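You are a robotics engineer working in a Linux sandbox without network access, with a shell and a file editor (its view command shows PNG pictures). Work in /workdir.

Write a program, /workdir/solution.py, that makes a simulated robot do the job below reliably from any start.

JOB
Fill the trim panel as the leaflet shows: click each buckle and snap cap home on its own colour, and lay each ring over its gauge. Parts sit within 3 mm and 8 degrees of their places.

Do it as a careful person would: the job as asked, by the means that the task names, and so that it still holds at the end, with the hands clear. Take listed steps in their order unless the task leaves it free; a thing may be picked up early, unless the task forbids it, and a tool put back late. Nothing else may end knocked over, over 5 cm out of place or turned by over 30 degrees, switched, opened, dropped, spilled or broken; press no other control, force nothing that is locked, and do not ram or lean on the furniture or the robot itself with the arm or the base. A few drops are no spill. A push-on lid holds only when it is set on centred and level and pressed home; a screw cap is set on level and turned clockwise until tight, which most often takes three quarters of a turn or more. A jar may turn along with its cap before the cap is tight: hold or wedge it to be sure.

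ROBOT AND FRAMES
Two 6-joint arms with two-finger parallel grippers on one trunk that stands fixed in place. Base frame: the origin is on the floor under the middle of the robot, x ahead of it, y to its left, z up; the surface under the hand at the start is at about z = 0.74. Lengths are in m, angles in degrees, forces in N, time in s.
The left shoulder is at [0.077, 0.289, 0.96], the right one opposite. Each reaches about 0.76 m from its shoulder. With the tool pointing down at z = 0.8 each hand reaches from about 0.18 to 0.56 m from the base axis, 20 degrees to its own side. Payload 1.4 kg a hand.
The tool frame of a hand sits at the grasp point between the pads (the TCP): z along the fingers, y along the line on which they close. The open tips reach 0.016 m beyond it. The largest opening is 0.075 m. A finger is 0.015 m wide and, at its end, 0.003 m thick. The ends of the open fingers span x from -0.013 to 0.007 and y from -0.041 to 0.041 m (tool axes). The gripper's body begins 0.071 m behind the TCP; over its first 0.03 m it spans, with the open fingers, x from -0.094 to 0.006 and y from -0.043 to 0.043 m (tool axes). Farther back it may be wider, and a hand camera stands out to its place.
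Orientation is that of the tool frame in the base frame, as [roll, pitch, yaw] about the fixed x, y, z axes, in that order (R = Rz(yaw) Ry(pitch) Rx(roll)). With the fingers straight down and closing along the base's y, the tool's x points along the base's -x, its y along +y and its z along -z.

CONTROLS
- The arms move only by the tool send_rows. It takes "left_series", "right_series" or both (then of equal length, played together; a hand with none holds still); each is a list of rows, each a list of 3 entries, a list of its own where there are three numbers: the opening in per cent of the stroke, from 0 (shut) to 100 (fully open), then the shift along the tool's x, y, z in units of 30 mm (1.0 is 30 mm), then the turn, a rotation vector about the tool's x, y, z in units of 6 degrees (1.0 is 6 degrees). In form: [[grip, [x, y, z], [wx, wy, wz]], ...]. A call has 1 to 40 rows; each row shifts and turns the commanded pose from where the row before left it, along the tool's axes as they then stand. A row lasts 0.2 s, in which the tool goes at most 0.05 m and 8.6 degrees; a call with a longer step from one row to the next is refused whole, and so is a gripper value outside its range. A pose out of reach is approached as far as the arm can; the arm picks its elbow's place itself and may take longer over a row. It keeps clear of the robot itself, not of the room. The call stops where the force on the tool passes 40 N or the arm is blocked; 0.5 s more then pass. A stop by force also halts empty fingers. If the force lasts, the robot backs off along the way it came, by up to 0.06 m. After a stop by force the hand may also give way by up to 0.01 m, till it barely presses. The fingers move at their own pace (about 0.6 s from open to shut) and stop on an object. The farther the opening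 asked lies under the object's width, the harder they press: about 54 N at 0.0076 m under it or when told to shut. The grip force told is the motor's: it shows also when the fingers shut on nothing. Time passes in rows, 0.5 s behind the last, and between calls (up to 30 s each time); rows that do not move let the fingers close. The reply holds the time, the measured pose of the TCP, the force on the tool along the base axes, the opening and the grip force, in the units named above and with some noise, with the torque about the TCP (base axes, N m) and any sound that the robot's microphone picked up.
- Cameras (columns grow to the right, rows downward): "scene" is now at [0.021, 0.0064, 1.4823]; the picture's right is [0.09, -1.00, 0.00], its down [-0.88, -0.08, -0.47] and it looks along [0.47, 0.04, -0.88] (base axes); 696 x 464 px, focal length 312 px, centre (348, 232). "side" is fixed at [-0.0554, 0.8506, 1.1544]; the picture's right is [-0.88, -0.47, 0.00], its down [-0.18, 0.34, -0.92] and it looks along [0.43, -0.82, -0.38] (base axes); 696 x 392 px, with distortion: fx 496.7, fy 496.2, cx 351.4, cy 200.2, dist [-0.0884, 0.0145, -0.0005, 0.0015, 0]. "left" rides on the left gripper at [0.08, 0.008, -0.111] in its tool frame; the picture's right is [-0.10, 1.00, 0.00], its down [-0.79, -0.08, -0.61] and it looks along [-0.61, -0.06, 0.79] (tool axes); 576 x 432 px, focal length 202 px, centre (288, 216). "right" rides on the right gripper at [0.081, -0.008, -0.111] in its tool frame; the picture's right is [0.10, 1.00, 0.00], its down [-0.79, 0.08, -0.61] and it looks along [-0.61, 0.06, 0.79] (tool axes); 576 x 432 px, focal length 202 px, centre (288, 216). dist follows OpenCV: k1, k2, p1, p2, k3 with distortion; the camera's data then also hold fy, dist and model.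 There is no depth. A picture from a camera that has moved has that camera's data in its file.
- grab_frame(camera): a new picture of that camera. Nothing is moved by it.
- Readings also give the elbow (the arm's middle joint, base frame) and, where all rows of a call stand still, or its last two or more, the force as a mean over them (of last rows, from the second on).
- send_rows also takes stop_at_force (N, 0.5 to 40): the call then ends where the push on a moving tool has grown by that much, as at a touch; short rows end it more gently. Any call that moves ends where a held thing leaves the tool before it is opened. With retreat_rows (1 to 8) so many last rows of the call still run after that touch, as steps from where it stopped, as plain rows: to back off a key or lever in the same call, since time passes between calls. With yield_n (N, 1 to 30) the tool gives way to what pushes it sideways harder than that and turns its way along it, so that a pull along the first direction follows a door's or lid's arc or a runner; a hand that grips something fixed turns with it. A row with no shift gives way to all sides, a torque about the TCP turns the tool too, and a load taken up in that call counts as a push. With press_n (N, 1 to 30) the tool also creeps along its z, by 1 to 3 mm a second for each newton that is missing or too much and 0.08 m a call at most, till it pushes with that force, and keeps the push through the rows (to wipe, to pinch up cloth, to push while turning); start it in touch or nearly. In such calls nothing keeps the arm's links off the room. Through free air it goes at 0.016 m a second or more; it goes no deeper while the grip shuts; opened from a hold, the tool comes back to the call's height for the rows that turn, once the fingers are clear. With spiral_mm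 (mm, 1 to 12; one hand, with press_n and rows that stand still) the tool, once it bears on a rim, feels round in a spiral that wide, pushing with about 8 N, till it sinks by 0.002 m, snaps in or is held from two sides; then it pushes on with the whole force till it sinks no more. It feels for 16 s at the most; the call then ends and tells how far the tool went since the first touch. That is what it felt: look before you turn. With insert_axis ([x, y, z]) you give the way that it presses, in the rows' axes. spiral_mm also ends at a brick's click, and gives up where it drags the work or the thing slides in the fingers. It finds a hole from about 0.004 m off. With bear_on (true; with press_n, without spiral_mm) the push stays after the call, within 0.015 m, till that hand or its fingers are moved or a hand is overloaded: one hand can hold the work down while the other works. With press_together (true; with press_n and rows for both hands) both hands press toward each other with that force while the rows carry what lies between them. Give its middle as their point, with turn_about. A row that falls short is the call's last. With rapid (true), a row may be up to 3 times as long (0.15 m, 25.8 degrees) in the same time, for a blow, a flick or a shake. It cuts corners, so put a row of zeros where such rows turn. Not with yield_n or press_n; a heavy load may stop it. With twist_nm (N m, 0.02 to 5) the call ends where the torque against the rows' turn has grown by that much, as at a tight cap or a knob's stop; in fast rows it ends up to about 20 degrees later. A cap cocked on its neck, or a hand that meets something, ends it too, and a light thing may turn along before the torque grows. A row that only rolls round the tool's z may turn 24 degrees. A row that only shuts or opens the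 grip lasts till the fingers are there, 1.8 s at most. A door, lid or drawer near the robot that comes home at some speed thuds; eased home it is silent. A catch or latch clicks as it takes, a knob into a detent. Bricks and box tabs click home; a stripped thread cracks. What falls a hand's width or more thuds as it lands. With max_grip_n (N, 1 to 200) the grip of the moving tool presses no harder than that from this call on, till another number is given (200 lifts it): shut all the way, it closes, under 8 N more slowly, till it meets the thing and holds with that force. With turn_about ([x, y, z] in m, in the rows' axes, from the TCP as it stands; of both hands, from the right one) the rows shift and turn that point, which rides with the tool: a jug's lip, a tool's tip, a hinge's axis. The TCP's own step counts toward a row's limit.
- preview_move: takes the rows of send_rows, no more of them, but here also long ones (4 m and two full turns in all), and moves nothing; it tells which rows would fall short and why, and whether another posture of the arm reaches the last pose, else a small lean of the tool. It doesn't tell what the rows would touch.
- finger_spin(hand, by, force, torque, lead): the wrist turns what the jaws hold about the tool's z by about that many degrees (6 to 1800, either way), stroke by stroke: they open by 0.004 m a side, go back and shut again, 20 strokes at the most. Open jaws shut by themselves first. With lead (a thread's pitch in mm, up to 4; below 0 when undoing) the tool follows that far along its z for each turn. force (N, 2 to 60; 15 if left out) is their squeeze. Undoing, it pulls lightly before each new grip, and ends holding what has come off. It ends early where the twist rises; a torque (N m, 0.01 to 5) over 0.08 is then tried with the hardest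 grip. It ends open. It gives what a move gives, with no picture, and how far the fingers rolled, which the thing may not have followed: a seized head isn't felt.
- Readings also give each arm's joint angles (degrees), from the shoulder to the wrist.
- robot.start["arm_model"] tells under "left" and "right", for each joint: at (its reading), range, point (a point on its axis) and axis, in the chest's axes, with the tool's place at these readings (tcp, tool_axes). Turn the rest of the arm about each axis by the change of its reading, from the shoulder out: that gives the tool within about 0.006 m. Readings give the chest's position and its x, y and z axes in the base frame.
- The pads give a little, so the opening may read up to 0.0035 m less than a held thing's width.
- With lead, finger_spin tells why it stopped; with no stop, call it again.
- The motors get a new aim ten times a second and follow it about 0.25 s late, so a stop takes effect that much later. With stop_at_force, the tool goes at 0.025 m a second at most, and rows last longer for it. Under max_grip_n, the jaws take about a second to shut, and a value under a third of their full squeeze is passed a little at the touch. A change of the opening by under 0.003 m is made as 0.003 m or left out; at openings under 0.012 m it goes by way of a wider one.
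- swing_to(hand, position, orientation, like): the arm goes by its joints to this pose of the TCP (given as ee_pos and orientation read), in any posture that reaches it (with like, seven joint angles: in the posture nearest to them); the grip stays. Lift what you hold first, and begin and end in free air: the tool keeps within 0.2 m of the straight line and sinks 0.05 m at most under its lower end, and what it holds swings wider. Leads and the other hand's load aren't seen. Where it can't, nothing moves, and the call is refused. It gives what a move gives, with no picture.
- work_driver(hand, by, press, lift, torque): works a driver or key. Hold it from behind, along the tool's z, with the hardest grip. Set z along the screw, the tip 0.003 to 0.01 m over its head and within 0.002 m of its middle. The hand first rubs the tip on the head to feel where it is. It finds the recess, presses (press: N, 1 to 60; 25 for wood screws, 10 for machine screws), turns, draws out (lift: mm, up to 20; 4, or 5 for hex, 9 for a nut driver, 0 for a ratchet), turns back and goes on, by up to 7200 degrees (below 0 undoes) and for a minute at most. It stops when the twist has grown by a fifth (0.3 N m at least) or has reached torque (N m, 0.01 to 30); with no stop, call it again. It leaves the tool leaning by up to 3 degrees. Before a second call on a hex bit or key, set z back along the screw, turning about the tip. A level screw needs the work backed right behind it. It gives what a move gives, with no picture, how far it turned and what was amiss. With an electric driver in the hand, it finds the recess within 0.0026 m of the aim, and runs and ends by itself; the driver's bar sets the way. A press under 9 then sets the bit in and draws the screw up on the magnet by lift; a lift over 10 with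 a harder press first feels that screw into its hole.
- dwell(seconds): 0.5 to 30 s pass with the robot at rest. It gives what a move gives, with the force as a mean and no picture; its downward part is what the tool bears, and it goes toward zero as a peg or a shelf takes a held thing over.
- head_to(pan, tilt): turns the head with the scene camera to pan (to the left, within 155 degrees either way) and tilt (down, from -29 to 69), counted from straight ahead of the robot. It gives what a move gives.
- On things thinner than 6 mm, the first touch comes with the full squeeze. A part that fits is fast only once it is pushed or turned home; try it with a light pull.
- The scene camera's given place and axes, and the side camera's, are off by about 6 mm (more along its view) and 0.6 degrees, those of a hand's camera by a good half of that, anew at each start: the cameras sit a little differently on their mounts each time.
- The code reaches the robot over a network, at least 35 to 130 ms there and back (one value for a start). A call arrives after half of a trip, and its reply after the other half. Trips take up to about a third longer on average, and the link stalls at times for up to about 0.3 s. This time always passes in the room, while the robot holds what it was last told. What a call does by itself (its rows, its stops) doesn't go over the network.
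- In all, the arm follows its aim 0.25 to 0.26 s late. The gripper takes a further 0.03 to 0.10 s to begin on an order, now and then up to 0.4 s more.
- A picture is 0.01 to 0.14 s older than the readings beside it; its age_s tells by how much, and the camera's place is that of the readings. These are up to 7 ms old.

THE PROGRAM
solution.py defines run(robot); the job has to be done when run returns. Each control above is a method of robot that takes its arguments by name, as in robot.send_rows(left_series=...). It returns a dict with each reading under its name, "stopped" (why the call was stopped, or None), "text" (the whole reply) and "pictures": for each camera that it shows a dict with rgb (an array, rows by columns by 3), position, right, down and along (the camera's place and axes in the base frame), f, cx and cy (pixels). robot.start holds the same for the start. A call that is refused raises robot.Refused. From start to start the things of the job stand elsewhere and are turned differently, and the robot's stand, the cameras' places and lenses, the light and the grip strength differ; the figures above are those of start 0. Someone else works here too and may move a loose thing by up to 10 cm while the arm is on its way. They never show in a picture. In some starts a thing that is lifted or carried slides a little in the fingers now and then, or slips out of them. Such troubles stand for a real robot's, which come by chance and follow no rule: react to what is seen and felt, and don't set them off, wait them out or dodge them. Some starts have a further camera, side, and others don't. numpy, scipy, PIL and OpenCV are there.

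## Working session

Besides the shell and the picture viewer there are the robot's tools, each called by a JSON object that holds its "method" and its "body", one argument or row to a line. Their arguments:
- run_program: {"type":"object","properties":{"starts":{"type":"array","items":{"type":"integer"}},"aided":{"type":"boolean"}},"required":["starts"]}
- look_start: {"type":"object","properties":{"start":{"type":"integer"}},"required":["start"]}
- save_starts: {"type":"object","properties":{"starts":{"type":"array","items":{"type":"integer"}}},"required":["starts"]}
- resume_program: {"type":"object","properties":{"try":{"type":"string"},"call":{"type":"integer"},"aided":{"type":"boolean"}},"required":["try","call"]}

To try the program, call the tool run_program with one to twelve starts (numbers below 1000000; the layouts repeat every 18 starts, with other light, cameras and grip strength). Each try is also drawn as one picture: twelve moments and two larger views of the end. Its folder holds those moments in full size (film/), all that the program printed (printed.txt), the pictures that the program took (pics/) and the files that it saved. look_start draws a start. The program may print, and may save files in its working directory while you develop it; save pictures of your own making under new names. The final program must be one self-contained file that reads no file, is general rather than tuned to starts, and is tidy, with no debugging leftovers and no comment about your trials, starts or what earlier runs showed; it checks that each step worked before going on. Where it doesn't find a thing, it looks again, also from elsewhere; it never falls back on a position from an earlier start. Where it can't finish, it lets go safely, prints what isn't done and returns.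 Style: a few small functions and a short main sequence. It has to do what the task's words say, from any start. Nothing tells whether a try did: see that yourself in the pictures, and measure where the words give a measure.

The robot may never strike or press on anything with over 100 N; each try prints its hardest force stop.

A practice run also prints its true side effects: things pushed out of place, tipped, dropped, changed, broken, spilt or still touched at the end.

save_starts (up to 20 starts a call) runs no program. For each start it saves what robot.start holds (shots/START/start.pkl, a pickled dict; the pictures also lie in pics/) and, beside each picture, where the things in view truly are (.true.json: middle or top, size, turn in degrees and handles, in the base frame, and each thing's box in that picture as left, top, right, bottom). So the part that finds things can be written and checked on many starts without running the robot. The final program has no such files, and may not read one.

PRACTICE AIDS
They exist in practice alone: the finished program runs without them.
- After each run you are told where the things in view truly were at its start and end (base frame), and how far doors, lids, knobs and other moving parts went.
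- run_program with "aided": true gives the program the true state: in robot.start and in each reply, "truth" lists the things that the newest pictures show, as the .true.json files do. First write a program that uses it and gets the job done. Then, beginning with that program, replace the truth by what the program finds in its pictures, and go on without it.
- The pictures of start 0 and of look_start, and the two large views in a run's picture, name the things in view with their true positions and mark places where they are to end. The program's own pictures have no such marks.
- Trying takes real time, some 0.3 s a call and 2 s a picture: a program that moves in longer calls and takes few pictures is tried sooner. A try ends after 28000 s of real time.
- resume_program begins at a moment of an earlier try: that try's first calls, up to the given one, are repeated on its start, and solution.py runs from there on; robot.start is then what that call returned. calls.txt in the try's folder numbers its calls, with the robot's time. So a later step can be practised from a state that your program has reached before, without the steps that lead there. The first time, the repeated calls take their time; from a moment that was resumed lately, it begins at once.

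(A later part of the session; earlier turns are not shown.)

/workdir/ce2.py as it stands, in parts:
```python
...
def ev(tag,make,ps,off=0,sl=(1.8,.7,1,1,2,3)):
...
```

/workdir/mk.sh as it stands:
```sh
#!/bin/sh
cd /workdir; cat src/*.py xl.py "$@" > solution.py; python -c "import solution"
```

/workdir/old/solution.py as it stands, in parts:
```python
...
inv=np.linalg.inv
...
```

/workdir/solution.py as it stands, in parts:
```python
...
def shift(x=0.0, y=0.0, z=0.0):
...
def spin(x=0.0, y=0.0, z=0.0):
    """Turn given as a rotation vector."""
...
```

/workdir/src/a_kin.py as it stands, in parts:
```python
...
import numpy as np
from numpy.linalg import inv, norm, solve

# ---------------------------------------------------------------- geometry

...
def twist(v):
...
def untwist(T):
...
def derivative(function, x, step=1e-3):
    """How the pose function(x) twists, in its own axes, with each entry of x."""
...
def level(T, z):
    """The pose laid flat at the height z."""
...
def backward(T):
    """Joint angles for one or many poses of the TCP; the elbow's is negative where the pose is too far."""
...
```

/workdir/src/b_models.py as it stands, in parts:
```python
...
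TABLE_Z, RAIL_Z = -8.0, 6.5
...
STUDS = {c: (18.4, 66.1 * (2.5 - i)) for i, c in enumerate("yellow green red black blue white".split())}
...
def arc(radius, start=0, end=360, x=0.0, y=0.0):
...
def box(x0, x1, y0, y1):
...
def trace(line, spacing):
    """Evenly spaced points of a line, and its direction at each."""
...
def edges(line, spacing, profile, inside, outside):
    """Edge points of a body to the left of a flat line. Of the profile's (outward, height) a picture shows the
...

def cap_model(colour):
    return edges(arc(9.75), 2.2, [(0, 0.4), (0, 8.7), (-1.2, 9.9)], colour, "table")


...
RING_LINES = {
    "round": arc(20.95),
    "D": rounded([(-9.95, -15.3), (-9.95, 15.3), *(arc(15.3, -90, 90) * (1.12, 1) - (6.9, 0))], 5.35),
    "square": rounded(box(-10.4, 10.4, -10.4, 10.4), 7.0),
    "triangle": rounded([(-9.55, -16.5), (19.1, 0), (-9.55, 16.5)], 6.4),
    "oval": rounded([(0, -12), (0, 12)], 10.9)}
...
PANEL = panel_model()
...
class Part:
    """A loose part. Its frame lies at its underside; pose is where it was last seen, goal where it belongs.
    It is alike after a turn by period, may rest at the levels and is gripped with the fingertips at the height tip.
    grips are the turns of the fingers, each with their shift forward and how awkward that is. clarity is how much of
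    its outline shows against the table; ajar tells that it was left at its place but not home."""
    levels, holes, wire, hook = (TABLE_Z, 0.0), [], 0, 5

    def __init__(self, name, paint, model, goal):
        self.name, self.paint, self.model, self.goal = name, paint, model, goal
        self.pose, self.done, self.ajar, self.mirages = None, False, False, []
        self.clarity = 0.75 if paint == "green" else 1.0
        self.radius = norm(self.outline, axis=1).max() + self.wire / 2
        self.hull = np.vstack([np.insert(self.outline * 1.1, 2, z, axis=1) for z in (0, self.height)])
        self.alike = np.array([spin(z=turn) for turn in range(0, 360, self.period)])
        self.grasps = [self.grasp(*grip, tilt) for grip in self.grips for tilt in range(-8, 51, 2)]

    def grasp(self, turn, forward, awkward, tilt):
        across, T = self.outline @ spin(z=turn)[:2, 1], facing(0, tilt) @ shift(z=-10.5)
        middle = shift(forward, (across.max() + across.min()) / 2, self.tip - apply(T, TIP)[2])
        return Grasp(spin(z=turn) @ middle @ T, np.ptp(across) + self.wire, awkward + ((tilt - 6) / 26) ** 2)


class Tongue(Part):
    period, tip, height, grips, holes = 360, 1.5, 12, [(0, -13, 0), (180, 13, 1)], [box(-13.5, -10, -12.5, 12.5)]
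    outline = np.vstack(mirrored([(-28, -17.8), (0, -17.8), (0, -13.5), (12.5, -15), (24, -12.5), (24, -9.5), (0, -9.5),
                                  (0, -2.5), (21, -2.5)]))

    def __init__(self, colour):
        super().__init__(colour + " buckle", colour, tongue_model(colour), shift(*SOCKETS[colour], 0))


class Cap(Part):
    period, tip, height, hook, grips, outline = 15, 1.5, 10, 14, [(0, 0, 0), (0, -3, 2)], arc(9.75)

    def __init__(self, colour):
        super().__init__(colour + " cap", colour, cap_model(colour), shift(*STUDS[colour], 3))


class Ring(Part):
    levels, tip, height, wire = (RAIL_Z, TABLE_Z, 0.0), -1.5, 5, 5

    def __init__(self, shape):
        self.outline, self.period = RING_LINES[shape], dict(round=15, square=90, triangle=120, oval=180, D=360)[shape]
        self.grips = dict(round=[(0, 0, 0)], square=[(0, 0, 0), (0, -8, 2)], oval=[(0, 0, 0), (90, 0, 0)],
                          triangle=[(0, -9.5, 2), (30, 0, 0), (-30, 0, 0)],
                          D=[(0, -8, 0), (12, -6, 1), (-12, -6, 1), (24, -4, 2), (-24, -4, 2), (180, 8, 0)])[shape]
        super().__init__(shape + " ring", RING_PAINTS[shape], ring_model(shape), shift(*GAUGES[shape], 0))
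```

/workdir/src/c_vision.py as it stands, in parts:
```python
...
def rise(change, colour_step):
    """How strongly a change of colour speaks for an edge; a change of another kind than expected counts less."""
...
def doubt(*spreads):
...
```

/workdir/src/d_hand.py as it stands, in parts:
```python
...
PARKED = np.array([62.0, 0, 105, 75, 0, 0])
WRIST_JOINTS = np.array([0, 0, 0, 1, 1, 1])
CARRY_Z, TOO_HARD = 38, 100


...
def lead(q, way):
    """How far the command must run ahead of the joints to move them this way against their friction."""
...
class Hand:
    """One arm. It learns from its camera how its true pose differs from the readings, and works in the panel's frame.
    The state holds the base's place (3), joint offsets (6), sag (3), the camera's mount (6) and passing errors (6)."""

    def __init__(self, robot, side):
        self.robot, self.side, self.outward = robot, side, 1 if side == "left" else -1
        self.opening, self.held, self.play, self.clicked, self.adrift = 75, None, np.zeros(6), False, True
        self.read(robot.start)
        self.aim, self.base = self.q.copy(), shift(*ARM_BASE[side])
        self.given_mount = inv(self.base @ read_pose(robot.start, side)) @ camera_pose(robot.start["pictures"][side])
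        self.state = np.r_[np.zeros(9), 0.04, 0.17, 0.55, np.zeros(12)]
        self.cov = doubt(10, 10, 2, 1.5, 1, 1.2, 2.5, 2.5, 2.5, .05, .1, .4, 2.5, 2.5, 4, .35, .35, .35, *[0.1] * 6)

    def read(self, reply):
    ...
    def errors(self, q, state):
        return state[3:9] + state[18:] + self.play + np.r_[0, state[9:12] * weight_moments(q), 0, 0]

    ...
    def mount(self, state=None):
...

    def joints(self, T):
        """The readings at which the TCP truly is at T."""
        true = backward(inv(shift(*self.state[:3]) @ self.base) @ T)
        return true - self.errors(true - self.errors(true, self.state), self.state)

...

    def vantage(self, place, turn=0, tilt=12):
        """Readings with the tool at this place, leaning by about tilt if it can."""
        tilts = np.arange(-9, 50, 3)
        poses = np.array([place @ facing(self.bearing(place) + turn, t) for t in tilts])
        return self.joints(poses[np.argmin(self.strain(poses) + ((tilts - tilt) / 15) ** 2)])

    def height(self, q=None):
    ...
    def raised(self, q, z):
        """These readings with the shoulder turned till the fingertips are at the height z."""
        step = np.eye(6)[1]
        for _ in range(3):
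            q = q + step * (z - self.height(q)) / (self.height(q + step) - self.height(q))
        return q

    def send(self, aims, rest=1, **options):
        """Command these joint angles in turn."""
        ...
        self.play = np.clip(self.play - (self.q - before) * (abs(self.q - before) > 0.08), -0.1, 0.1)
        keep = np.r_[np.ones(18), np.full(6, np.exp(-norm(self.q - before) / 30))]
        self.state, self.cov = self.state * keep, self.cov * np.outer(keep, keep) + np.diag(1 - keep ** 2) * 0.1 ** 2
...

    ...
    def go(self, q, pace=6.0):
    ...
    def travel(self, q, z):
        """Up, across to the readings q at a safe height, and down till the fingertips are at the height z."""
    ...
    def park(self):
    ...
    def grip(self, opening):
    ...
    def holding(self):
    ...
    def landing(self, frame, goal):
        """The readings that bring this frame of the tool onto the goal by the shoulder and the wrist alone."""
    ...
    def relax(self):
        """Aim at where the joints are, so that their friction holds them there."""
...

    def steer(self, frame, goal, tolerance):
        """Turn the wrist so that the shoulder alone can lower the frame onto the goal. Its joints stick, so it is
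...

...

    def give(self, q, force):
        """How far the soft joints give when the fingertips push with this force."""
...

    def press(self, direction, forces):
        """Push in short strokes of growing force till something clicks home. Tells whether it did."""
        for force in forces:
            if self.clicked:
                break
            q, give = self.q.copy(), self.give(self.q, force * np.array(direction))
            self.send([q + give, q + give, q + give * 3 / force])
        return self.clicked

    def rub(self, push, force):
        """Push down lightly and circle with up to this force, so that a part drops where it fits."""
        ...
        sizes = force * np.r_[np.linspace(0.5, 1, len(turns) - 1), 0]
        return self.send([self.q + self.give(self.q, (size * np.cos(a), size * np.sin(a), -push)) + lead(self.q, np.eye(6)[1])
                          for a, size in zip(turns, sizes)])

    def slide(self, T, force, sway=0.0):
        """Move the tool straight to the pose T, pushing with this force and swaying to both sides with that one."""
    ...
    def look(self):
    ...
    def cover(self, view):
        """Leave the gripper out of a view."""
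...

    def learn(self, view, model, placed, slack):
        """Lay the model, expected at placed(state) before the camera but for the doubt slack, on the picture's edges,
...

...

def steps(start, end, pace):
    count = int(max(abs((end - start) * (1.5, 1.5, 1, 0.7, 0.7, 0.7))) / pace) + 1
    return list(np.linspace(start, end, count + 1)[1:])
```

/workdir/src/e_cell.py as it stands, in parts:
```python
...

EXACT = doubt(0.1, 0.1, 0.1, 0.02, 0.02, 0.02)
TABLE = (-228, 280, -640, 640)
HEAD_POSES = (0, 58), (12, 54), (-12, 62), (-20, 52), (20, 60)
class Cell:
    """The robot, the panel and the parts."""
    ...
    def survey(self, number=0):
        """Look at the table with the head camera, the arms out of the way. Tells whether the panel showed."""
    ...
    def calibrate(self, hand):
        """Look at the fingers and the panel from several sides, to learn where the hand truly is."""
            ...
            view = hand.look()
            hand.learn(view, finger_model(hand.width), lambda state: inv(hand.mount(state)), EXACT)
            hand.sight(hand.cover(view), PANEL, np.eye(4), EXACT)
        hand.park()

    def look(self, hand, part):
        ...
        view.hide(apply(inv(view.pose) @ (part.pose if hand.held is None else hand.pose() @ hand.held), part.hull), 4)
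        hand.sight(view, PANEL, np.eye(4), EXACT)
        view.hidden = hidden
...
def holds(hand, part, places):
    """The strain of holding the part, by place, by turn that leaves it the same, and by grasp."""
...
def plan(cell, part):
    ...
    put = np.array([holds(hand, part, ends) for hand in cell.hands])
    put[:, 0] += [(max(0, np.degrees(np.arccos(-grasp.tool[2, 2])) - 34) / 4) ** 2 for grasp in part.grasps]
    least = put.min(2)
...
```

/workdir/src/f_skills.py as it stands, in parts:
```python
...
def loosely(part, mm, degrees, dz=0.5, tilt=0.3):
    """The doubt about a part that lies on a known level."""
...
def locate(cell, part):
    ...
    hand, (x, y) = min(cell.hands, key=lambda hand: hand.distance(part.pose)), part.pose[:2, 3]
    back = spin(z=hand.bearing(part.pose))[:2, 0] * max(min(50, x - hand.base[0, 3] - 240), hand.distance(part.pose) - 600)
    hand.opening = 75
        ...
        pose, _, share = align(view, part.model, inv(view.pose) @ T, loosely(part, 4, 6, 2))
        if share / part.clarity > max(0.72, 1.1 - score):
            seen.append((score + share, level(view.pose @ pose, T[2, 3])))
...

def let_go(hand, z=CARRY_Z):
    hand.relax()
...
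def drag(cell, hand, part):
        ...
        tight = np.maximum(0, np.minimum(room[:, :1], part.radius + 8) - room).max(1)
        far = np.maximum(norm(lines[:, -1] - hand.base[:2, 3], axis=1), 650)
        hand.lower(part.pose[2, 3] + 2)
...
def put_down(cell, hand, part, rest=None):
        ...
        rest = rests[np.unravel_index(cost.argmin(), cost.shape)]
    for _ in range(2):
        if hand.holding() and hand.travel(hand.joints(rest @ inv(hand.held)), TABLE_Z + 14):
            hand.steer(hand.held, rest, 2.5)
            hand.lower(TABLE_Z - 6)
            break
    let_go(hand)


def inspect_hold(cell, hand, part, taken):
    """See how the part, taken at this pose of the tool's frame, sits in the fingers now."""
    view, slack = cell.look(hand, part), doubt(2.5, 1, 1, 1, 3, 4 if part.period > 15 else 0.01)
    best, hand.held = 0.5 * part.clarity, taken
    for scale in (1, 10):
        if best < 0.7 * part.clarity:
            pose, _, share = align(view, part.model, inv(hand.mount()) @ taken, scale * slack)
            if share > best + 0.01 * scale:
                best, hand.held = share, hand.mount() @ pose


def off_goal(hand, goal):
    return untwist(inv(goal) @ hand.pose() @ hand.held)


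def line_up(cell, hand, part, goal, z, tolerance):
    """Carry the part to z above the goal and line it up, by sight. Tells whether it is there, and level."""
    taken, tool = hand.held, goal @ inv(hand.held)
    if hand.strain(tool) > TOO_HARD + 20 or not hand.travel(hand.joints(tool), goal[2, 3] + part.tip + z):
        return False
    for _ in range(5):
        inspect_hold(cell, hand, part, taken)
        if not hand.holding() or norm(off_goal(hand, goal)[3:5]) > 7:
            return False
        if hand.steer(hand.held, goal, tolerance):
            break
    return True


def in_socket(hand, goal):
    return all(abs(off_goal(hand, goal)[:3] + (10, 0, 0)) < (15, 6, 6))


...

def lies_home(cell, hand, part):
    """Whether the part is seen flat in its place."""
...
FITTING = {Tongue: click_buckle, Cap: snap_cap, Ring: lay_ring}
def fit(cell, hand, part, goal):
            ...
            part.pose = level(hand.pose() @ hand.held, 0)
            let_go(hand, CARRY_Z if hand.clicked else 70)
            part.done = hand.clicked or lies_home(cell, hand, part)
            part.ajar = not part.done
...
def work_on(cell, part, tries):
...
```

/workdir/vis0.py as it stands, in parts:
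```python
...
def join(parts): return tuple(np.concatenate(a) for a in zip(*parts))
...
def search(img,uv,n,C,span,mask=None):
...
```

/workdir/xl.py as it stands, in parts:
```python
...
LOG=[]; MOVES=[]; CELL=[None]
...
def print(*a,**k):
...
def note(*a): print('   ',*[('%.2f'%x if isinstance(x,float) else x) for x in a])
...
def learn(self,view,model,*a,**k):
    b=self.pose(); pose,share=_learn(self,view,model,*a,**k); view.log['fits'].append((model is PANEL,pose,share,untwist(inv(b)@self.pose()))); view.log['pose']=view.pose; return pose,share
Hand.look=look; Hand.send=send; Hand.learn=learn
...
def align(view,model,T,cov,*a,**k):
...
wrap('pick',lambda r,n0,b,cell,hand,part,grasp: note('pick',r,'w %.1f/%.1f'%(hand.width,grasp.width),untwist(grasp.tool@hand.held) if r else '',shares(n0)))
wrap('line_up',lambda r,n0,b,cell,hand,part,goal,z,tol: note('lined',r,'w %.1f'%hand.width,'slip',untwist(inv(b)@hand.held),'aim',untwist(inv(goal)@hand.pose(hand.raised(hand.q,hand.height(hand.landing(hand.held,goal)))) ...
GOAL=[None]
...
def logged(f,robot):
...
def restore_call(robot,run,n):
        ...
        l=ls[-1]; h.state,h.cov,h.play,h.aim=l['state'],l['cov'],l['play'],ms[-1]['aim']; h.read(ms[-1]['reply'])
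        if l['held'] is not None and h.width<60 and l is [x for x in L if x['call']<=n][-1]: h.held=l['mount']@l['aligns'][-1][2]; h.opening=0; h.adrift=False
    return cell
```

```bash
cd /workdir; grep -h -A1 "passed its limit" runs/031_*/out.txt | grep -v -e "passed its" -e '^--' | sed 's/ \+/ /g' | cut -c1-90; grep -h -A1 "left the tool" runs/031_*/out.txt | grep -v -e "left the" -e '^--' | sed 's/ \+/ /g' | cut -c1-130; ls runs/031_start36 | grep -v ck; cat runs/031_start36/printed.txt | cut -c1-300 | head
```

```text
 put [ 88.7 301.6 51.7 179.2]
 put [-150.1 174.4 49.1 150. ]
 put [-148.3 -163.8 53. 134.7]
 put [-147.2 -342.4 48.5 165. ]
 pick True w 18.2/19.5 [-1.5 0. -3.1 0. 1.1 0. ] 92:52/100 93:48/100 94:52/100
 SHORT 679 an: row 2 (row 2: joint 4 at its end (1 is at the shoulder); short by 0.011 m a
 put [ -86. -152.4 42.3 -160.2]
 pick True w 46.0/46.3 [-2.2 0. -4.4 0. 1.5 0. ] 140:60/84 141:61/88 142:57/82
 pick True w 35.0/35.6 [-0.1 0. 0.3 0. -0.2 0. ] 46:69/91 47:70/84 48:71/83
 put [-161.1 129.5 52.7 -134.9]
 put [-160.5 -51.4 51.9 -150.2]
 put [-168.7 67.2 52.3 -154.2]
 put [-154.3 -131.6 51.5 -149.3]
 pick True w 46.2/46.3 [-1. 0. -4. 0. 1.2 0. ] 147:32/82 148:38/89
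 put [-158.7 -52.7 49. -133.8]
 lined False w 0.0 slip [-19.7 -1.4 -5.3 -0.5 19.3 -0.1] aim [-16. -1. 1. -1. 18.2 -0.2] 129:95/78 130:96/93 131:95/41,62 T[563, -
 lined True w 4.9 slip [-0.7 -0. 0. 0.6 -2. -2.7] aim [ 0.7 -0.4 -0. -1.4 -2.3 0.4] 129:77/73 130:79/76 131:75/80 132:84/71 133:82
 lined False w 0.0 slip [ 0. 0. 0. -0. -0. 0.] aim [-340.3 -101.2 -270.6 16.9 21.1 -26.9] T[672, 110, 751] y-28.0 t0
 lined False w 4.7 slip [ 0.3 -2.7 -5.9 3.6 9.7 15.5] aim [ 1.2 -5. 0.2 -0.7 11.1 19.7] 137:88/73 138:82/73 139:91/73 140:91/71 14
 put [ -54.3 25.6 52.1 -164.1]
 pick False w 35.0/46.7 151:55/88 152:55/85
calls.txt
film
film.png
log.pkl
out.txt
pics
printed.txt
solution.py
All parts are in their places.
```

```bash
cd /workdir; cat > t.py <<'E'
import glob,re,collections
import numpy as np
R=collections.defaultdict(list); O=[]
for d in sorted(glob.glob('runs/031_start*')):
    for b in open(d+'/out.txt').read().split('== ')[1:]:
        name=' '.join(b.split()[:2]); l=[l for l in b.split('\n') if 'locate' in l]
        if not l: continue
        m=re.search(r'\] (\d+):(\d*)/([\d,]+) ([\d/]+) ([\d/]+)',l[0])
        if not m: continue
        sh=list(map(int,m.group(3).split(','))); sc=list(map(int,m.group(5).split('/'))); k=0.75 if 'green' in name else 1
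        s=sorted(((a+b/k,a,b) for a,b in zip(sc,sh)),reverse=True)
        ok='True' in l[0]; R[(name.split()[1],ok)].append(s[0][0])
        if (ok and s[0][0]<140) or (not ok and s[0][0]>108): O.append('%s %s %s %s %d+%d%s'%(d[-2:],name,m.group(1),ok,s[0][1],s[0][2],' pickF' if 'pick False' in b else ''))
for k,v in sorted(R.items()): print(k,len(v),np.percentile(v,[0,5,25,50,75,95,100]).round())
print('; '.join(O))
E
python t.py
```

```text
('buckle', False) 25 [ 84.  90.  96. 100. 139. 148. 149.]
('buckle', True) 112 [143. 146. 159. 170. 175. 182. 200.]
('cap', False) 33 [ 54.  60.  76.  96. 112. 128. 134.]
('cap', True) 97 [114. 149. 170. 176. 180. 201. 216.]
('ring', False) 58 [ 46.  48.  61.  70.  91. 108. 112.]
('ring', True) 103 [109. 124. 144. 154. 161. 172. 176.]
36 D ring 124 True 62+73; 37 blue cap 118 True 62+75; 37 white cap 132 True 45+74 pickF; 37 white cap 134 True 41+75 pickF; 37 white cap 140 False 49+64; 37 white cap 141 False 41+71; 37 white cap 142 False 41+71; 37 white cap 145 True 41+73 pickF; 37 square ring 169 True 44+85; 38 black buckle 41 False 80+68; 38 black buckle 45 False 80+67; 38 black buckle 69 False 80+67; 38 black buckle 73 False 80+69; 39 round ring 112 True 55+79; 39 triangle ring 160 True 50+89; 41 white cap 114 False 47+64; 42 D ring 135 False 41+71; 42 D ring 136 True 41+82; 42 D ring 171 True 29+81 pickF; 44 triangle ring 158 True 55+81; 44 D ring 196 True 34+77; 44 D ring 198 True 36+82; 44 D ring 200 True 34+78; 45 black buckle 38 False 73+69; 45 black buckle 39 False 58+52; 45 black buckle 52 False 74+66; 45 black buckle 56 False 73+66; 45 white cap 117 False 69+60; 45 white cap 118 True 45+75 pickF; 45 white cap 120 False 48+71; 45 white cap 123 False 70+64; 45 white cap 124 False 48+71; 45 white cap 127 False 68+60; 45 white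 cap 128 False 48+67; 45 D ring 177 True 46+93 pickF; 49 D ring 131 True 36+73 pickF; 51 round ring 129 True 43+86; 51 square ring 165 True 47+82; 51 triangle ring 184 True 42+95; 52 round ring 92 True 54+85; 52 triangle ring 132 True 50+86
```

```bash
cd /workdir; cp -r src old/src_v3; python - <<'E'
import re
def sub(f,a,b,n=1):
    s=open(f).read(); assert s.count(a)>=1,(f,a); assert n==0 or s.count(a)==n,(f,a,s.count(a)); open(f,'w').write(s.replace(a,b))
f='src/b_models.py'
sub(f,'''def cap_model(colour):
    return edges(arc(9.75), 2.2, [(0, 0.4), (0, 8.7), (-1.2, 9.9)], colour, "table")''','''def cap_model(colour, ground):
    return edges(arc(9.75), 2.2, [(0, 0.4), (0, 8.7), (-1.2, 9.9)], colour, ground)''')
sub(f,'''    It is alike after a turn by period, may rest at the levels and is gripped with the fingertips at the height tip.
    grips are the turns of the fingers, each with their shift forward and how awkward that is. clarity is how much of
    its outline shows against the table; ajar tells that it was left at its place but not home."""
    levels, holes, wire, hook = (TABLE_Z, 0.0), [], 0, 5

    def __init__(self, name, paint, model, goal):
        self.name, self.paint, self.model, self.goal = name, paint, model, goal
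''','''    It is alike after a turn by period, may rest at the levels and is gripped with the fingertips at the height tip.
    grips are the turns of the fingers, each with their shift forward and how awkward that is. It is lined up at entry
    from its goal, and may lean by so many degrees there. clarity is how much of its outline shows against the table;
    ajar tells that it was left at its place but not home."""
    levels, holes, wire, hook, tip, lean = (TABLE_Z, 0.0), [], 0, 5, 4, 7

    def __init__(self, name, paint, model, goal):
        self.name, self.paint, self.model, self.held_model, self.goal = name, paint, model, model, goal
''')
sub(f,'''    period, tip, height, grips, holes = 360, 1.5, 12, [(0, -13, 0), (180, 13, 1)], [box(-13.5, -10, -12.5, 12.5)]
''','''    period, height, grips, holes = 360, 12, [(0, -13, 0), (180, 13, 1)], [box(-13.5, -10, -12.5, 12.5)]
    entry = shift(-31, 0, 0.5) @ spin(y=-2.2)
''')
sub(f,'''    period, tip, height, hook, grips, outline = 15, 1.5, 10, 14, [(0, 0, 0), (0, -3, 2)], arc(9.75)

    def __init__(self, colour):
        super().__init__(colour + " cap", colour, cap_model(colour), shift(*STUDS[colour], 3))
''','''    period, height, hook, entry, grips, outline = 15, 10, 14, shift(z=4), [(0, 0, 0), (0, -2, 3)], arc(9.75)

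    def __init__(self, colour):
        super().__init__(colour + " cap", colour, cap_model(colour, "table"), shift(*STUDS[colour], 3))
        self.held_model = cap_model("dark", "panel")
''')
sub(f,'''    levels, tip, height, wire = (RAIL_Z, TABLE_Z, 0.0), -1.5, 5, 5
''','''    levels, tip, height, wire, entry, lean = (RAIL_Z, TABLE_Z, 0.0), -1.5, 5, 5, shift(z=2.5), 14
''')
sub(f,'''D=[(0, -8, 0), (12, -6, 1), (-12, -6, 1), (24, -4, 2), (-24, -4, 2), (180, 8, 0)]''','''D=[(0, -6, 0), (12, -4, 1), (-12, -4, 1), (24, -2, 2), (-24, -2, 2), (180, 6, 0)]''')
E
cat > ce3.py <<'E'
from ce import *
exec(open('ce2.py').read().split("ev('caps shaded'")[0].split('\n',1)[1])
ev('caps dark',lambda p:p.held_model,range(6,12))
E
./mk.sh; python ce3.py
cat > t.py <<'E'
from solution import *
L=RING_LINES['D']
for turn in (0,12,24,-12,-24):
    P=L@spin(z=turn)[:2,:2]   # in grip axes
    P=trace(P,0.25)[0]
    a=P[P[:,1]>P[:,1].max()-0.4]; b=P[P[:,1]<P[:,1].min()+0.4]
    print(turn,'top x',a[:,0].min().round(1),a[:,0].max().round(1),'bottom x',b[:,0].min().round(1),b[:,0].max().round(1),'w',np.ptp(P[:,1]).round(1))
L=RING_LINES['triangle']
for turn in (0,30):
    P=trace(L@spin(z=turn)[:2,:2],0.25)[0]
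    a=P[P[:,1]>P[:,1].max()-0.4]; b=P[P[:,1]<P[:,1].min()+0.4]
    print('tri',turn,'top x',a[:,0].min().round(1),a[:,0].max().round(1),'bottom x',b[:,0].min().round(1),b[:,0].max().round(1),'w',np.ptp(P[:,1]).round(1))
E
python t.py
```

```text
caps dark
  yellow cap     n48 mean [-0.1 -0.  -0.1 -0.  83.6] sd [0.5 0.2 0.4 0.9 0. ] max x 1.6 [51 73] min sh 53
  green cap      n45 mean [-0.1  0.  -0.2  0.  89.6] sd [0.5 0.1 0.3 0.8 0. ] max x 1.1 [51 96] min sh 50
  red cap        n36 mean [ 0.2  0.1 -0.   0.1 93.6] sd [0.9 0.1 0.7 0.6 0. ] max x 1.8 [ 51 101] min sh 75
  black cap      n38 mean [-0.1  0.1 -0.3  0.4 93.6] sd [0.8 0.1 0.4 0.6 0. ] max x 3.9 [ 37 109] min sh 56
  blue cap       n39 mean [-0.1  0.  -0.1 -0.3 89.1] sd [0.9 0.1 0.4 0.9 0. ] max x 2.1 [ 49 100] min sh 70
  white cap      n34 mean [ 0.  -0.   0.2 -0.5 86.5] sd [0.5 0.2 0.5 1.2 0. ] max x 1.6 [40 87] min sh 50
0 top x -11.9 -2.7 bottom x -11.9 -2.7 w 41.3
12 top x -8.3 -4.2 bottom x -10.3 -1.8 w 41.7
24 top x -4.8 -0.9 bottom x -9.2 -0.8 w 41.5
-12 top x -10.3 -1.8 bottom x -8.3 -4.2 w 41.7
-24 top x -9.2 -0.8 bottom x -4.8 -0.9 w 41.5
tri 0 top x -11.5 -7.4 bottom x -11.5 -7.4 w 45.8
tri 30 top x -2.2 2.0 bottom x -18.6 18.6 w 41.4
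```

```bash
cd /workdir; cat > ed.py <<'E'
def sub(f,a,b,n=1):
    s=open(f).read(); assert s.count(a)>=1,(f,a); assert n==0 or s.count(a)==n,(f,a,s.count(a)); open(f,'w').write(s.replace(a,b))
def between(f,a,b,new):
    s=open(f).read(); i=s.index(a); j=s.index(b,i); open(f,'w').write(s[:i]+new+s[j:])
E
python - <<'E'
from ed import *
sub('src/b_models.py','D=[(0, -6, 0), (12, -4, 1), (-12, -4, 1), (24, -2, 2), (-24, -2, 2), (180, 6, 0)]','D=[(0, -5, 0), (0, -8, 2), (12, -4, 1), (-12, -4, 1), (24, -2, 2), (-24, -2, 2), (180, 5, 0)]')
f='src/d_hand.py'
sub(f,'''    The state holds the base's place (3), joint offsets (6), sag (3), the camera's mount (6) and passing errors (6)."""''',
'''    The state holds the base's place (3), joint offsets (6), sag (3), the camera's mount (6), passing errors (6) and
    how far the thing that it reaches for lies from where it was expected (6). held is the pose of a part in the
    fingers, taken its pose there when it was gripped, and slips are the shifts from that which were seen since."""''')
sub(f,'''        self.opening, self.held, self.play, self.clicked, self.adrift = 75, None, np.zeros(6), False, True
''','''        self.opening, self.play, self.clicked, self.adrift = 75, np.zeros(6), False, True
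        self.held, self.taken, self.slips = None, None, []
''')
sub(f,'np.r_[np.zeros(9), 0.04, 0.17, 0.55, np.zeros(12)]','np.r_[np.zeros(9), 0.04, 0.17, 0.55, np.zeros(18)]')
sub(f,'.35, .35, .35, *[0.1] * 6)','.35, .35, .35, *[0.1] * 12)')
sub(f,'state[3:9] + state[18:] + self.play','state[3:9] + state[18:24] + self.play')
between(f,'    def joints(self, T):','    def vantage(','''    def origin(self):
        return shift(*self.state[:3]) @ self.base

    def joints(self, T):
        """The readings at which the TCP truly is at T."""
        true = backward(inv(self.origin()) @ T)
        return true - self.errors(true - self.errors(true, self.state), self.state)

    def bearing(self, T):
        x, y = T[:2, 3] - self.origin()[:2, 3]
        return np.degrees(np.arctan2(y, x))

    def distance(self, T):
        return norm(T[..., :2, 3] - self.origin()[:2, 3], axis=-1)

    def strain(self, T):
        """How hard it is to hold the tool at these poses, with the elbow bent, the camera above the work and ahead of
        the chest, and the gripper's body clear of the leaflet behind the panel."""
        q, camera, front = backward(inv(self.origin()) @ T), T @ self.given_mount[:, 3], T[..., 0, :] @ (-94, 0, -71, 1)
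        ahead, elbow = camera @ inv(self.origin())[0], q[2] - self.state[5]
        beyond = np.max([16 - elbow, q[3] - 92, abs(q[4]) - 65, abs(q[5]) - 100, 21 - camera[..., 2], 143 - ahead], axis=0)
        near = [(55 - elbow) / 12, (28 - elbow) / 2, abs(q[4]) / 30, abs(q[5]) / 70, np.minimum(front - 125, 70) / 15,
                (165 - ahead) / 12]
        return (np.maximum(near, 0) ** 2).sum(0) + (beyond > 0) * (TOO_HARD + 3 * beyond)

''')
sub(f,'''np.full(6, np.exp(-norm(self.q - before) / 30))]''','''np.full(6, np.exp(-norm(self.q - before) / 30)), np.ones(6)]''')
between(f,'    def steer(self','    def give(','''    def steer(self, frame, goal, tolerance, floor):
        """Turn the wrist so that the shoulder alone can lower the frame onto the goal, and keep the fingertips above
        the height floor. The wrist's joints stick, so it is jogged by short pulses. Tells whether it was there already."""
        for count in range(9):
            way = (self.landing(frame, goal) - self.q) * WRIST_JOINTS
            way *= abs(way) * (0, 0, 0, 4.4, 3.1, 0.6) > tolerance
            if not way.any():
                break
            if not count or self.rise(floor + self.height() - self.height(self.q + way)):
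                self.rise(floor + self.height() - self.height(self.q + way))
            rest = np.where(WRIST_JOINTS, self.q, self.aim) if count else self.q + lead(self.q, np.zeros(6))
            self.send([rest + np.sign(way) * (1.1 + 0.05 * count) + np.clip(2.6 * way, -3.3, 3.3), rest + way])
        return count == 0

''')
E
sed -n '/def steer/,/def press/p' src/d_hand.py | head -5 >/dev/null; echo ok
```

```text
ok
```

```bash
cd /workdir; python - <<'E'
from ed import *
f='src/d_hand.py'
between(f,'    def steer(self','    def give(','''    def rise(self, z):
        """Up by the shoulder, against its friction, till the fingertips are at the height z or a little above."""
        for more in (1.0, 1.2, 1.4, 1.7):
            if self.height() < z:
                q, step = self.q + lead(self.q, np.zeros(6)), self.raised(self.q, z + 1.5) - self.q
                self.send([self.q + step + lead(self.q, step) * np.where(SHOULDER, more, 1)] * 3 + [q + step])

    def lower(self, z):
        """Down by the shoulder, slowly, till the fingertips are at the height z or rest on something."""
        rest = self.q + lead(self.q, np.zeros(6))
        for _ in range(7):
            q, before = self.q, self.height()
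            if before < z + 0.6:
                break
            step = (self.raised(q, z + 0.3 * max(0, before - z - 3)) - q)[1]
            friction = lead(q, SHOULDER)[1]
            aim = max(q[1] + step + friction, self.aim[1] + 0.15)
            free = self.send([np.where(SHOULDER, a, rest) for a in np.linspace(aim - step, aim, int(step / 0.4) + 2)[1:]])
            due = before - self.height(np.where(SHOULDER, self.q, q))
            if not free or aim - self.q[1] > friction + 0.6 or (due > 1.2 and before - self.height() < 0.3 * due):
                break

    def steer(self, frame, goal, tolerance, floor):
        """Turn the wrist so that the shoulder alone can lower the frame onto the goal, the fingertips staying above
        the height floor. The wrist's joints stick, so it is jogged by short pulses. Tells whether it was there already."""
        for count in range(9):
            way = (self.landing(frame, goal) - self.q) * WRIST_JOINTS
            way *= abs(way) * (0, 0, 0, 4.4, 3.1, 0.6) > tolerance
            if not way.any():
                break
            self.rise(floor + self.height() - self.height(self.q + way))
            rest = np.where(WRIST_JOINTS, self.q, self.aim) if count else self.q + lead(self.q, np.zeros(6))
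            self.send([rest + np.sign(way) * (1.1 + 0.05 * count) + np.clip(2.6 * way, -3.3, 3.3), rest + way])
        return count == 0

    def settle(self, frame, goal, tolerance, deeper=0):
        """Lower the frame onto the goal, or so much deeper to be sure of a touch, and keep it lined up."""
        for count in range(3):
            self.lower(self.height(self.landing(frame, goal)) - deeper)
            if count == 2 or self.steer(frame, goal, tolerance, self.height() - 1.2):
                break

''')
sub(f,'WRIST_JOINTS = np.array([0, 0, 0, 1, 1, 1])','SHOULDER, WRIST_JOINTS = np.array([0, 1, 0, 0, 0, 0]), np.array([0, 0, 0, 1, 1, 1])')
between(f,'        step = np.eye(6)[1]','        return q\n\n    def send','''        for _ in range(3):
            q = q + SHOULDER * (z - self.height(q)) / (self.height(q + SHOULDER) - self.height(q))
''')
sub(f,'lead(self.q, np.eye(6)[1])','lead(self.q, SHOULDER)')
between(f,'    def press(','    def rub(','''    def press(self, direction, forces):
        """Push with growing force till something clicks home. Tells whether it did."""
        for force in forces:
            if not self.clicked:
                self.send([self.q + self.give(self.q, force * np.array(direction))], 3)
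        self.relax()
        return self.clicked

''')
between(f,'    def learn(','\n\ndef steps','''    def learn(self, view, model, placed, slack, enough):
        """Lay the model, expected at placed(state) before the camera but for the doubt slack, on the picture's edges.
        Gives the share of edges that agree, and corrects the state if that is enough."""
        J = derivative(placed, self.state)
        pose, told, share = align(view, model, placed(self.state), J @ self.cov @ J.T + slack)
        if share > enough:
            state = self.state
            for _ in range(3):
                J = derivative(placed, state)
                cov = J @ self.cov @ J.T + slack
                state = self.state + self.cov @ J.T @ solve(cov + 1e-6 * np.eye(6), untwist(
                    inv(placed(state)) @ pose) + J @ (state - self.state))
            gain = self.cov @ J.T @ solve(np.eye(6) + told @ cov, told)
            self.state, self.cov = state, self.cov - gain @ J @ self.cov
            view.pose = self.pose(view.q) @ self.mount()
        return share

    def sight_panel(self, view, enough):
        self.learn(view, PANEL, lambda state: inv(self.pose(view.q, state) @ self.mount(state)), EXACT, enough)

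    def expect(self, slack):
        """Begin to follow a thing whose pose is known but for this doubt."""
        self.state, self.cov = np.r_[self.state[:24], np.zeros(6)], block_diag(self.cov[:24, :24], slack)

    def sight(self, view, model, T, enough):
        """Where the thing that was expected at T lies by all views so far, or None if too little of it shows in this one."""
        share = self.learn(view, model, lambda state: inv(self.pose(view.q, state) @ self.mount(state)) @ T @ twist(state[24:]),
                           NEARLY, enough)
        return level(T @ twist(self.state[24:]), T[2, 3]) if share > enough else None
''')
sub(f,'CARRY_Z, TOO_HARD = 38, 100','CARRY_Z, TOO_HARD = 38, 100\nEXACT, NEARLY = doubt(0.1, 0.1, 0.1, 0.02, 0.02, 0.02), doubt(0.4, 0.4, 0.6, 0.8, 0.8, 0.4)')
sub('src/a_kin.py','from numpy.linalg import inv, norm, solve\n','from numpy.linalg import inv, norm, solve\nfrom scipy.linalg import block_diag\n')
sub('src/b_models.py','self.clarity = 0.75 if paint == "green" else 1.0','self.clarity = dict(green=0.75, black=0.85).get(paint, 1.0)')
f='src/e_cell.py'
sub(f,'EXACT = doubt(0.1, 0.1, 0.1, 0.02, 0.02, 0.02)\n','')
sub(f,'inv(hand.mount(state)), EXACT)','inv(hand.mount(state)), EXACT, 0.55)')
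sub(f,'hand.sight(hand.cover(view), PANEL, np.eye(4), EXACT)','hand.sight_panel(hand.cover(view), 0.55)')
sub(f,'hand.sight(view, PANEL, np.eye(4), EXACT)','hand.sight_panel(view, 0.3)')
sub(f,'''    put[:, 0] += [''','''    put[:, 0] = np.maximum(put[:, 0], [holds(hand, part, (part.goal @ part.entry)[None])[0] for hand in cell.hands])
    put[:, 0] += [''')
f='src/f_skills.py'
between(f,'        if share / part.clarity > max','def let_go','''        if score + share / part.clarity > 1.2:
            seen.append((score + share, level(view.pose @ pose, T[2, 3])))
    hand.expect(loosely(part, 3, 3))
    pose = hand.sight(view, part.model, max(seen, key=lambda s: s[0])[1], 0.4) if seen else None
    if pose is None:
        part.mirages.append((x, y, 15))
    else:
        part.pose = pose
    return pose is not None


def reach(cell, hand, part, tool):
    """Bring the tool over its place on the part, by sight, first from high up. Tells whether the part is still there."""
    hand.expect(loosely(part, 3, 4, 3, 5) if part.ajar else loosely(part, 3, 3))
    expected, top, enough = part.pose, part.pose[2, 3] + part.height, (0.4 if part.ajar else 0.55) * part.clarity
    part.ajar = False
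    for count in range(4):
        if count < 2 and not hand.travel(hand.joints(part.pose @ tool), top + (45, 10)[count]):
            return False
        pose = hand.sight(cell.look(hand, part), part.model, expected, enough)
        if pose is None:
            return False
        part.pose = pose
        if count and hand.steer(inv(tool), pose, 1.0, top + 2):
            break
    return True


def pick(cell, hand, part, grasp):
    """Take the part. Tells whether it is in the hand."""
    touch = part.tip < 0 and part.pose[2, 3] < RAIL_Z - 1
    tool, hand.opening = shift(z=-part.tip * touch) @ grasp.tool, grasp.width + 15
    if not reach(cell, hand, part, tool):
        return False
    hand.settle(inv(tool), part.pose, 1.0, 3 * touch)
    hand.grip(0)
    astray = untwist(inv(tool) @ inv(part.pose) @ hand.pose())
    hand.held = hand.taken = twist(astray * (-1, 0, -1, 0, -1, 0)) @ inv(tool)
    hand.slips = [np.zeros(6)]
    if abs(hand.width - grasp.width + 1.5) > 3.5:
        let_go(hand)
    return hand.held is not None


''')
between(f,'    for _ in range(2):\n        if hand.holding() and hand.travel','def lies_home','''    for _ in range(2):
        if hand.holding() and hand.travel(hand.joints(rest @ inv(hand.taken)), TABLE_Z + 16):
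            hand.steer(hand.held, rest, 2.5, TABLE_Z + 8)
            hand.lower(TABLE_Z - 5)
            break
    let_go(hand)


def inspect_hold(cell, hand, part):
    """See how the part sits in the fingers now. One odd view is outvoted by the two before it."""
    view, slack = cell.look(hand, part), doubt(2, 0.7, 1, 1, part.lean / 3.5, 3 if part.period > 15 else 0.01)
    pose, _, share = align(view, part.held_model, inv(hand.mount()) @ hand.taken, slack)
    if share > 0.5 * part.clarity:
        hand.slips.append(untwist(inv(hand.taken) @ hand.mount() @ pose))
    hand.held = hand.taken @ twist(np.median(hand.slips[-3:], axis=0))


def off_goal(hand, goal):
    return untwist(inv(goal) @ hand.pose() @ hand.held)


def line_up(cell, hand, part, entry, tolerance):
    """Carry the part over its entry and line it up, by sight, first from high up. Tells whether it is there, and level."""
    for count in range(6):
        tool = entry @ inv(hand.taken @ level(inv(hand.taken) @ hand.held, 0))
        z = hand.height(hand.joints(tool)) + 10
        if count < 2 and (hand.strain(tool) > 2 * TOO_HARD or not hand.travel(hand.joints(tool), z + (35, 0)[count])):
            return False
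        inspect_hold(cell, hand, part)
        if not hand.holding() or (count and norm(off_goal(hand, entry)[3:5]) > part.lean):
            return False
        if count and hand.steer(hand.held, entry, tolerance, z - 4):
            break
    return True


def in_socket(hand, goal):
    return all(abs(off_goal(hand, goal)[:3] + (10, 0, 0)) < (15, 6, 6))


def click_buckle(cell, hand, part, goal):
    """Slide the tongue in, swaying and with its prongs raised, and push it home. Tells whether it stays in its socket."""
    if not in_socket(hand, goal):
        if not line_up(cell, hand, part, goal @ part.entry, 0.6):
            return False
        hand.settle(hand.held, goal @ part.entry, 0.6)
    for push in (1.2, 2.0):
        if off_goal(hand, goal)[0] < -7:
            hand.slide(goal @ shift(x=-6) @ spin(y=-1.1) @ inv(hand.held), (push, 0, -0.5), 2.2)
    if all(abs(off_goal(hand, goal)[:3] + (3, 0, 0)) < (6, 3.5, 3)):
        hand.press((1, 0, -0.08), (17, 22, 25, 30, 35))
    for pull in (0.5, 2, 5):
        if not hand.clicked and in_socket(hand, goal):
            hand.slide(goal @ shift(x=-33) @ inv(hand.held), (-pull, 0, 0), pull / 2)
    return hand.clicked or in_socket(hand, goal)


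def snap_cap(cell, hand, part, goal):
    """Set the cap on its stud and push it home."""
    if not line_up(cell, hand, part, goal @ part.entry, 0.4):
        return False
    hand.lower(goal[2, 3] + part.tip - 2)
    if off_goal(hand, goal)[2] > 3.3:
        hand.rub(2, 2)
    return off_goal(hand, goal)[2] < 3.3 and hand.press((0, 0, -1), (11, 16, 22, 28)) or hand.clicked


def lay_ring(cell, hand, part, goal):
    """Lower the ring over its gauge till the fingertips are on the panel."""
    if not line_up(cell, hand, part, goal @ part.entry, 0.4):
        return False
    hand.lower(-3)
    if hand.height() > 1.5:
        hand.rub(1.5, 2)
    return hand.height() < 2.5 and norm(off_goal(hand, goal)[:2]) < 3.5


''')
sub(f,'part.done = hand.clicked or lies_home(cell, hand, part)','part.done = hand.clicked or (isinstance(part, Ring) and lies_home(cell, hand, part))')
sub(f,'let_go(hand, CARRY_Z if hand.clicked else 70)','let_go(hand, 70 if isinstance(part, Ring) else CARRY_Z)')
sub(f,'hand.base[0, 3] - 240','hand.origin()[0, 3] - 240')
sub(f,'hand.base[:2, 3]','hand.origin()[:2, 3]')
f='xl.py'
sub(f,'''pose,share=_learn(self,view,model,*a,**k); view.log['fits'].append((model is PANEL,pose,share,untwist(inv(b)@self.pose()))); view.log['pose']=view.pose; return pose,share''',
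'''share=_learn(self,view,model,*a,**k); view.log['fits'].append((model is PANEL,None,share,untwist(inv(b)@self.pose()))); view.log['pose']=view.pose; view.log['state1']=self.state; return share''')
sub(f,'cell,hand,part,goal,z,tol: note(','cell,hand,part,goal,tol: note(')
sub(f,"untwist(inv(b)@hand.held),'aim'","untwist(inv(hand.taken)@hand.held),'q2 %.0f'%hand.q[2],'aim'")
sub(f,"h.held=l['mount']@l['aligns'][-1][2]; h.opening=0","h.held=h.taken=l['mount']@l['aligns'][-1][2]; h.slips=[np.zeros(6)]; h.opening=0")
E
./mk.sh; cat sc.py; timeout 900 python pl.py 0 6 8 9 13 15
```

```text
from solution import *
import glob
TC='blue red white green black yellow'.split(); CC='yellow green red black blue'.split()
def names(truth):
    n=dict(tongue=0,cap=0); out={}
    for t in truth:
        kind=t['name'].split()[-1]
        if kind=='ring': out[t['name'].split()[0].replace('d-shaped','D')+' ring']=t
        else: out[(TC if kind=='tongue' else CC)[n[kind]]+' '+kind]=t; n[kind]+=1
    return out
def scenes():
    for f in sorted(glob.glob('runs/014_*/scene.pkl')+glob.glob('runs/012_*/log.pkl')):
        g=pickle.load(open(f,'rb')); g=g[0] if isinstance(g,tuple) else g
        yield f.split('/')[1],g
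if __name__=='__main__':
  ims=[]
  for n,g in scenes():
    pic=g['pictures']['scene']; P=find_panel(pic); v=View(pic,inv(P)@camera_pose(pic))
    m=Map(v,(-260,300,-540,560),-3,1.7); im=m.image[::-1,::-1,::-1]
    im=np.clip(im,0,255).astype(np.uint8).copy(); cv2.putText(im,n[4:],(4,18),0,.6,(255,0,0),2)
    ims.append(im); print(n,untwist(P))
  cv2.imwrite('v/a.png',np.vstack([np.hstack(ims[i:i+3]) for i in range(0,12,3)]))
0 30s blub:l4/0 redb:l0/0 whib:l34/11>(43,360)l4/0 greb:l4/0 blab:l1/0 yelb:l11/2 yelc:l6/0 grec:l11/0 redc:r25/1 blac:l14/0 bluc:r7/1 whic:r6/0 rour:r6/6>(-167,-100)l7/0 D rr:r0/9>(-167,-120)l20/1 squr:r34/4 trir:r22/1 ovar:r24/1
6 22s blub:l10/0 redb:l18/0 whib:l40/12 greb:l38/9 blab:l6/14>(-179,40)r7/0 yelb:l10/14>(-179,40)r6/0 yelc:l36/6 grec:l36/4 redc:r38/5 blac:r34/2 bluc:r29/2 whic:r36/3 rour:r15/16>(-179,40)l40/9 D rr:r4/30>(-179,40)l45/21 squr:r45/22 trir:r40/9 ovar:r38/5
8 33s blub:l11/0 redb:l18/0 whib:FAR705 greb:l36/4 blab:l4/10>(-173,100)r18/0 yelb:l15/11>(-173,100)r18/0 yelc:l34/2 grec:l36/4 redc:r40/8 blac:r36/3 bluc:r34/2 whic:r29/1 rour:r27/18>(-167,100)l40/10 D rr:r20/31>(-173,100)l45/23 squr:r50/30 trir:r42/12 ovar:r38/7
9 34s blub:l14/0 redb:l24/1 whib:l34/3 greb:l48/14>(-173,-20)r10/0 blab:l24/9>(-173,-20)r6/0 yelb:l24/9>(-173,-20)r4/0 yelc:l36/3 grec:l38/6 redc:r36/3 blac:r32/2 bluc:r27/1 whic:FAR713 rour:r15/20>(-167,-20)l44/14 D rr:r48/24 squr:r42/13 trir:r38/7 ovar:r36/4
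13 34s blub:l11/0 redb:l18/0 whib:l48/16>(-173,220)l27/2 greb:l36/6 blab:l7/8>(-173,40)r6/0 yelb:l24/9>(-173,20)r4/0 yelc:r6/8>(-161,-20)l34/2 grec:l36/4 redc:FAR717 blac:r34/2 bluc:r29/1 whic:r27/1 rour!!25:r36/19>(-167,0)l40/9 D rr!!22:r14/31>(-173,-120)l45/24 squr:r45/24 trir:r38/9 ovar:r36/5
15 35s blub:l11/0 redb:l7/0 whib:l36/4 greb:FAR673 blab:l34/3 yelb:l11/8>(-173,-40)r10/0 yelc:l32/2 grec:l32/2 redc:l36/4 blac:l38/6 bluc:FAR697 whic:r34/3 rour:r34/14>(-167,40)l38/5 D rr:r7/16>(-173,-120)l40/9 squr:r42/35>(-167,-60)l45/24 trir:r45/21 ovar:r42/12
```

```bash
cd /workdir; cat > x14.py <<'E'

RNG=np.random.default_rng(int(1000*time.time())%100000); LEFT={}
NAMES=dict(round='round ring',D='d-shaped ring',square='square ring',triangle='triangle ring',oval='oval ring')
_lay=lay_ring
def lay_bad(cell,hand,part,goal):
    if LEFT.get(part.name,0)<=0: return _lay(cell,hand,part,goal)
    a=RNG.uniform(0,2*np.pi); r=RNG.uniform(2.5,6.5); yaw=RNG.normal()*5
    if not line_up(cell,hand,part,goal@shift(r*np.cos(a),r*np.sin(a))@spin(z=yaw)@part.entry,0.8): return False
    LEFT[part.name]-=1; note('BAD',np.array([r*np.cos(a),r*np.sin(a),yaw]))
    hand.lower(0); return True
FITTING[Ring]=lay_bad
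_home=lies_home
def lies_home(cell,hand,part):
    for z in (70,120,30):
        hand.go(hand.raised(hand.q,z),2)
        r=_home(cell,hand,part); LOG[-1]['tag']=('home',part.name,z)
    ts=[t for t in LOG[-1]['pic']['truth'] if t['name']==NAMES[part.name.split()[0]]]
    home=bool(ts) and ts[0]['centre'][2]<0.7522 and ts[0]['tilt']<2
    note('TRULY',home)
    return home and LEFT[part.name]<=0 and not LEFT.pop(part.name+'x',0)
def job(robot):
    cell=Cell(robot); cell.survey()
    for hand in cell.hands: cell.calibrate(hand)
    for part in cell.parts[12:]:
        LEFT[part.name]=2; work_on(cell,part,8)
    cell.park(); print([p.name for p in cell.parts[12:] if not p.done])
def run(robot):
    logged(job,robot); builtins.print(open('out.txt').read().split('\n')[-2])
E
./mk.sh x14.py; python -c "import solution"
```

```text
(no output)
```

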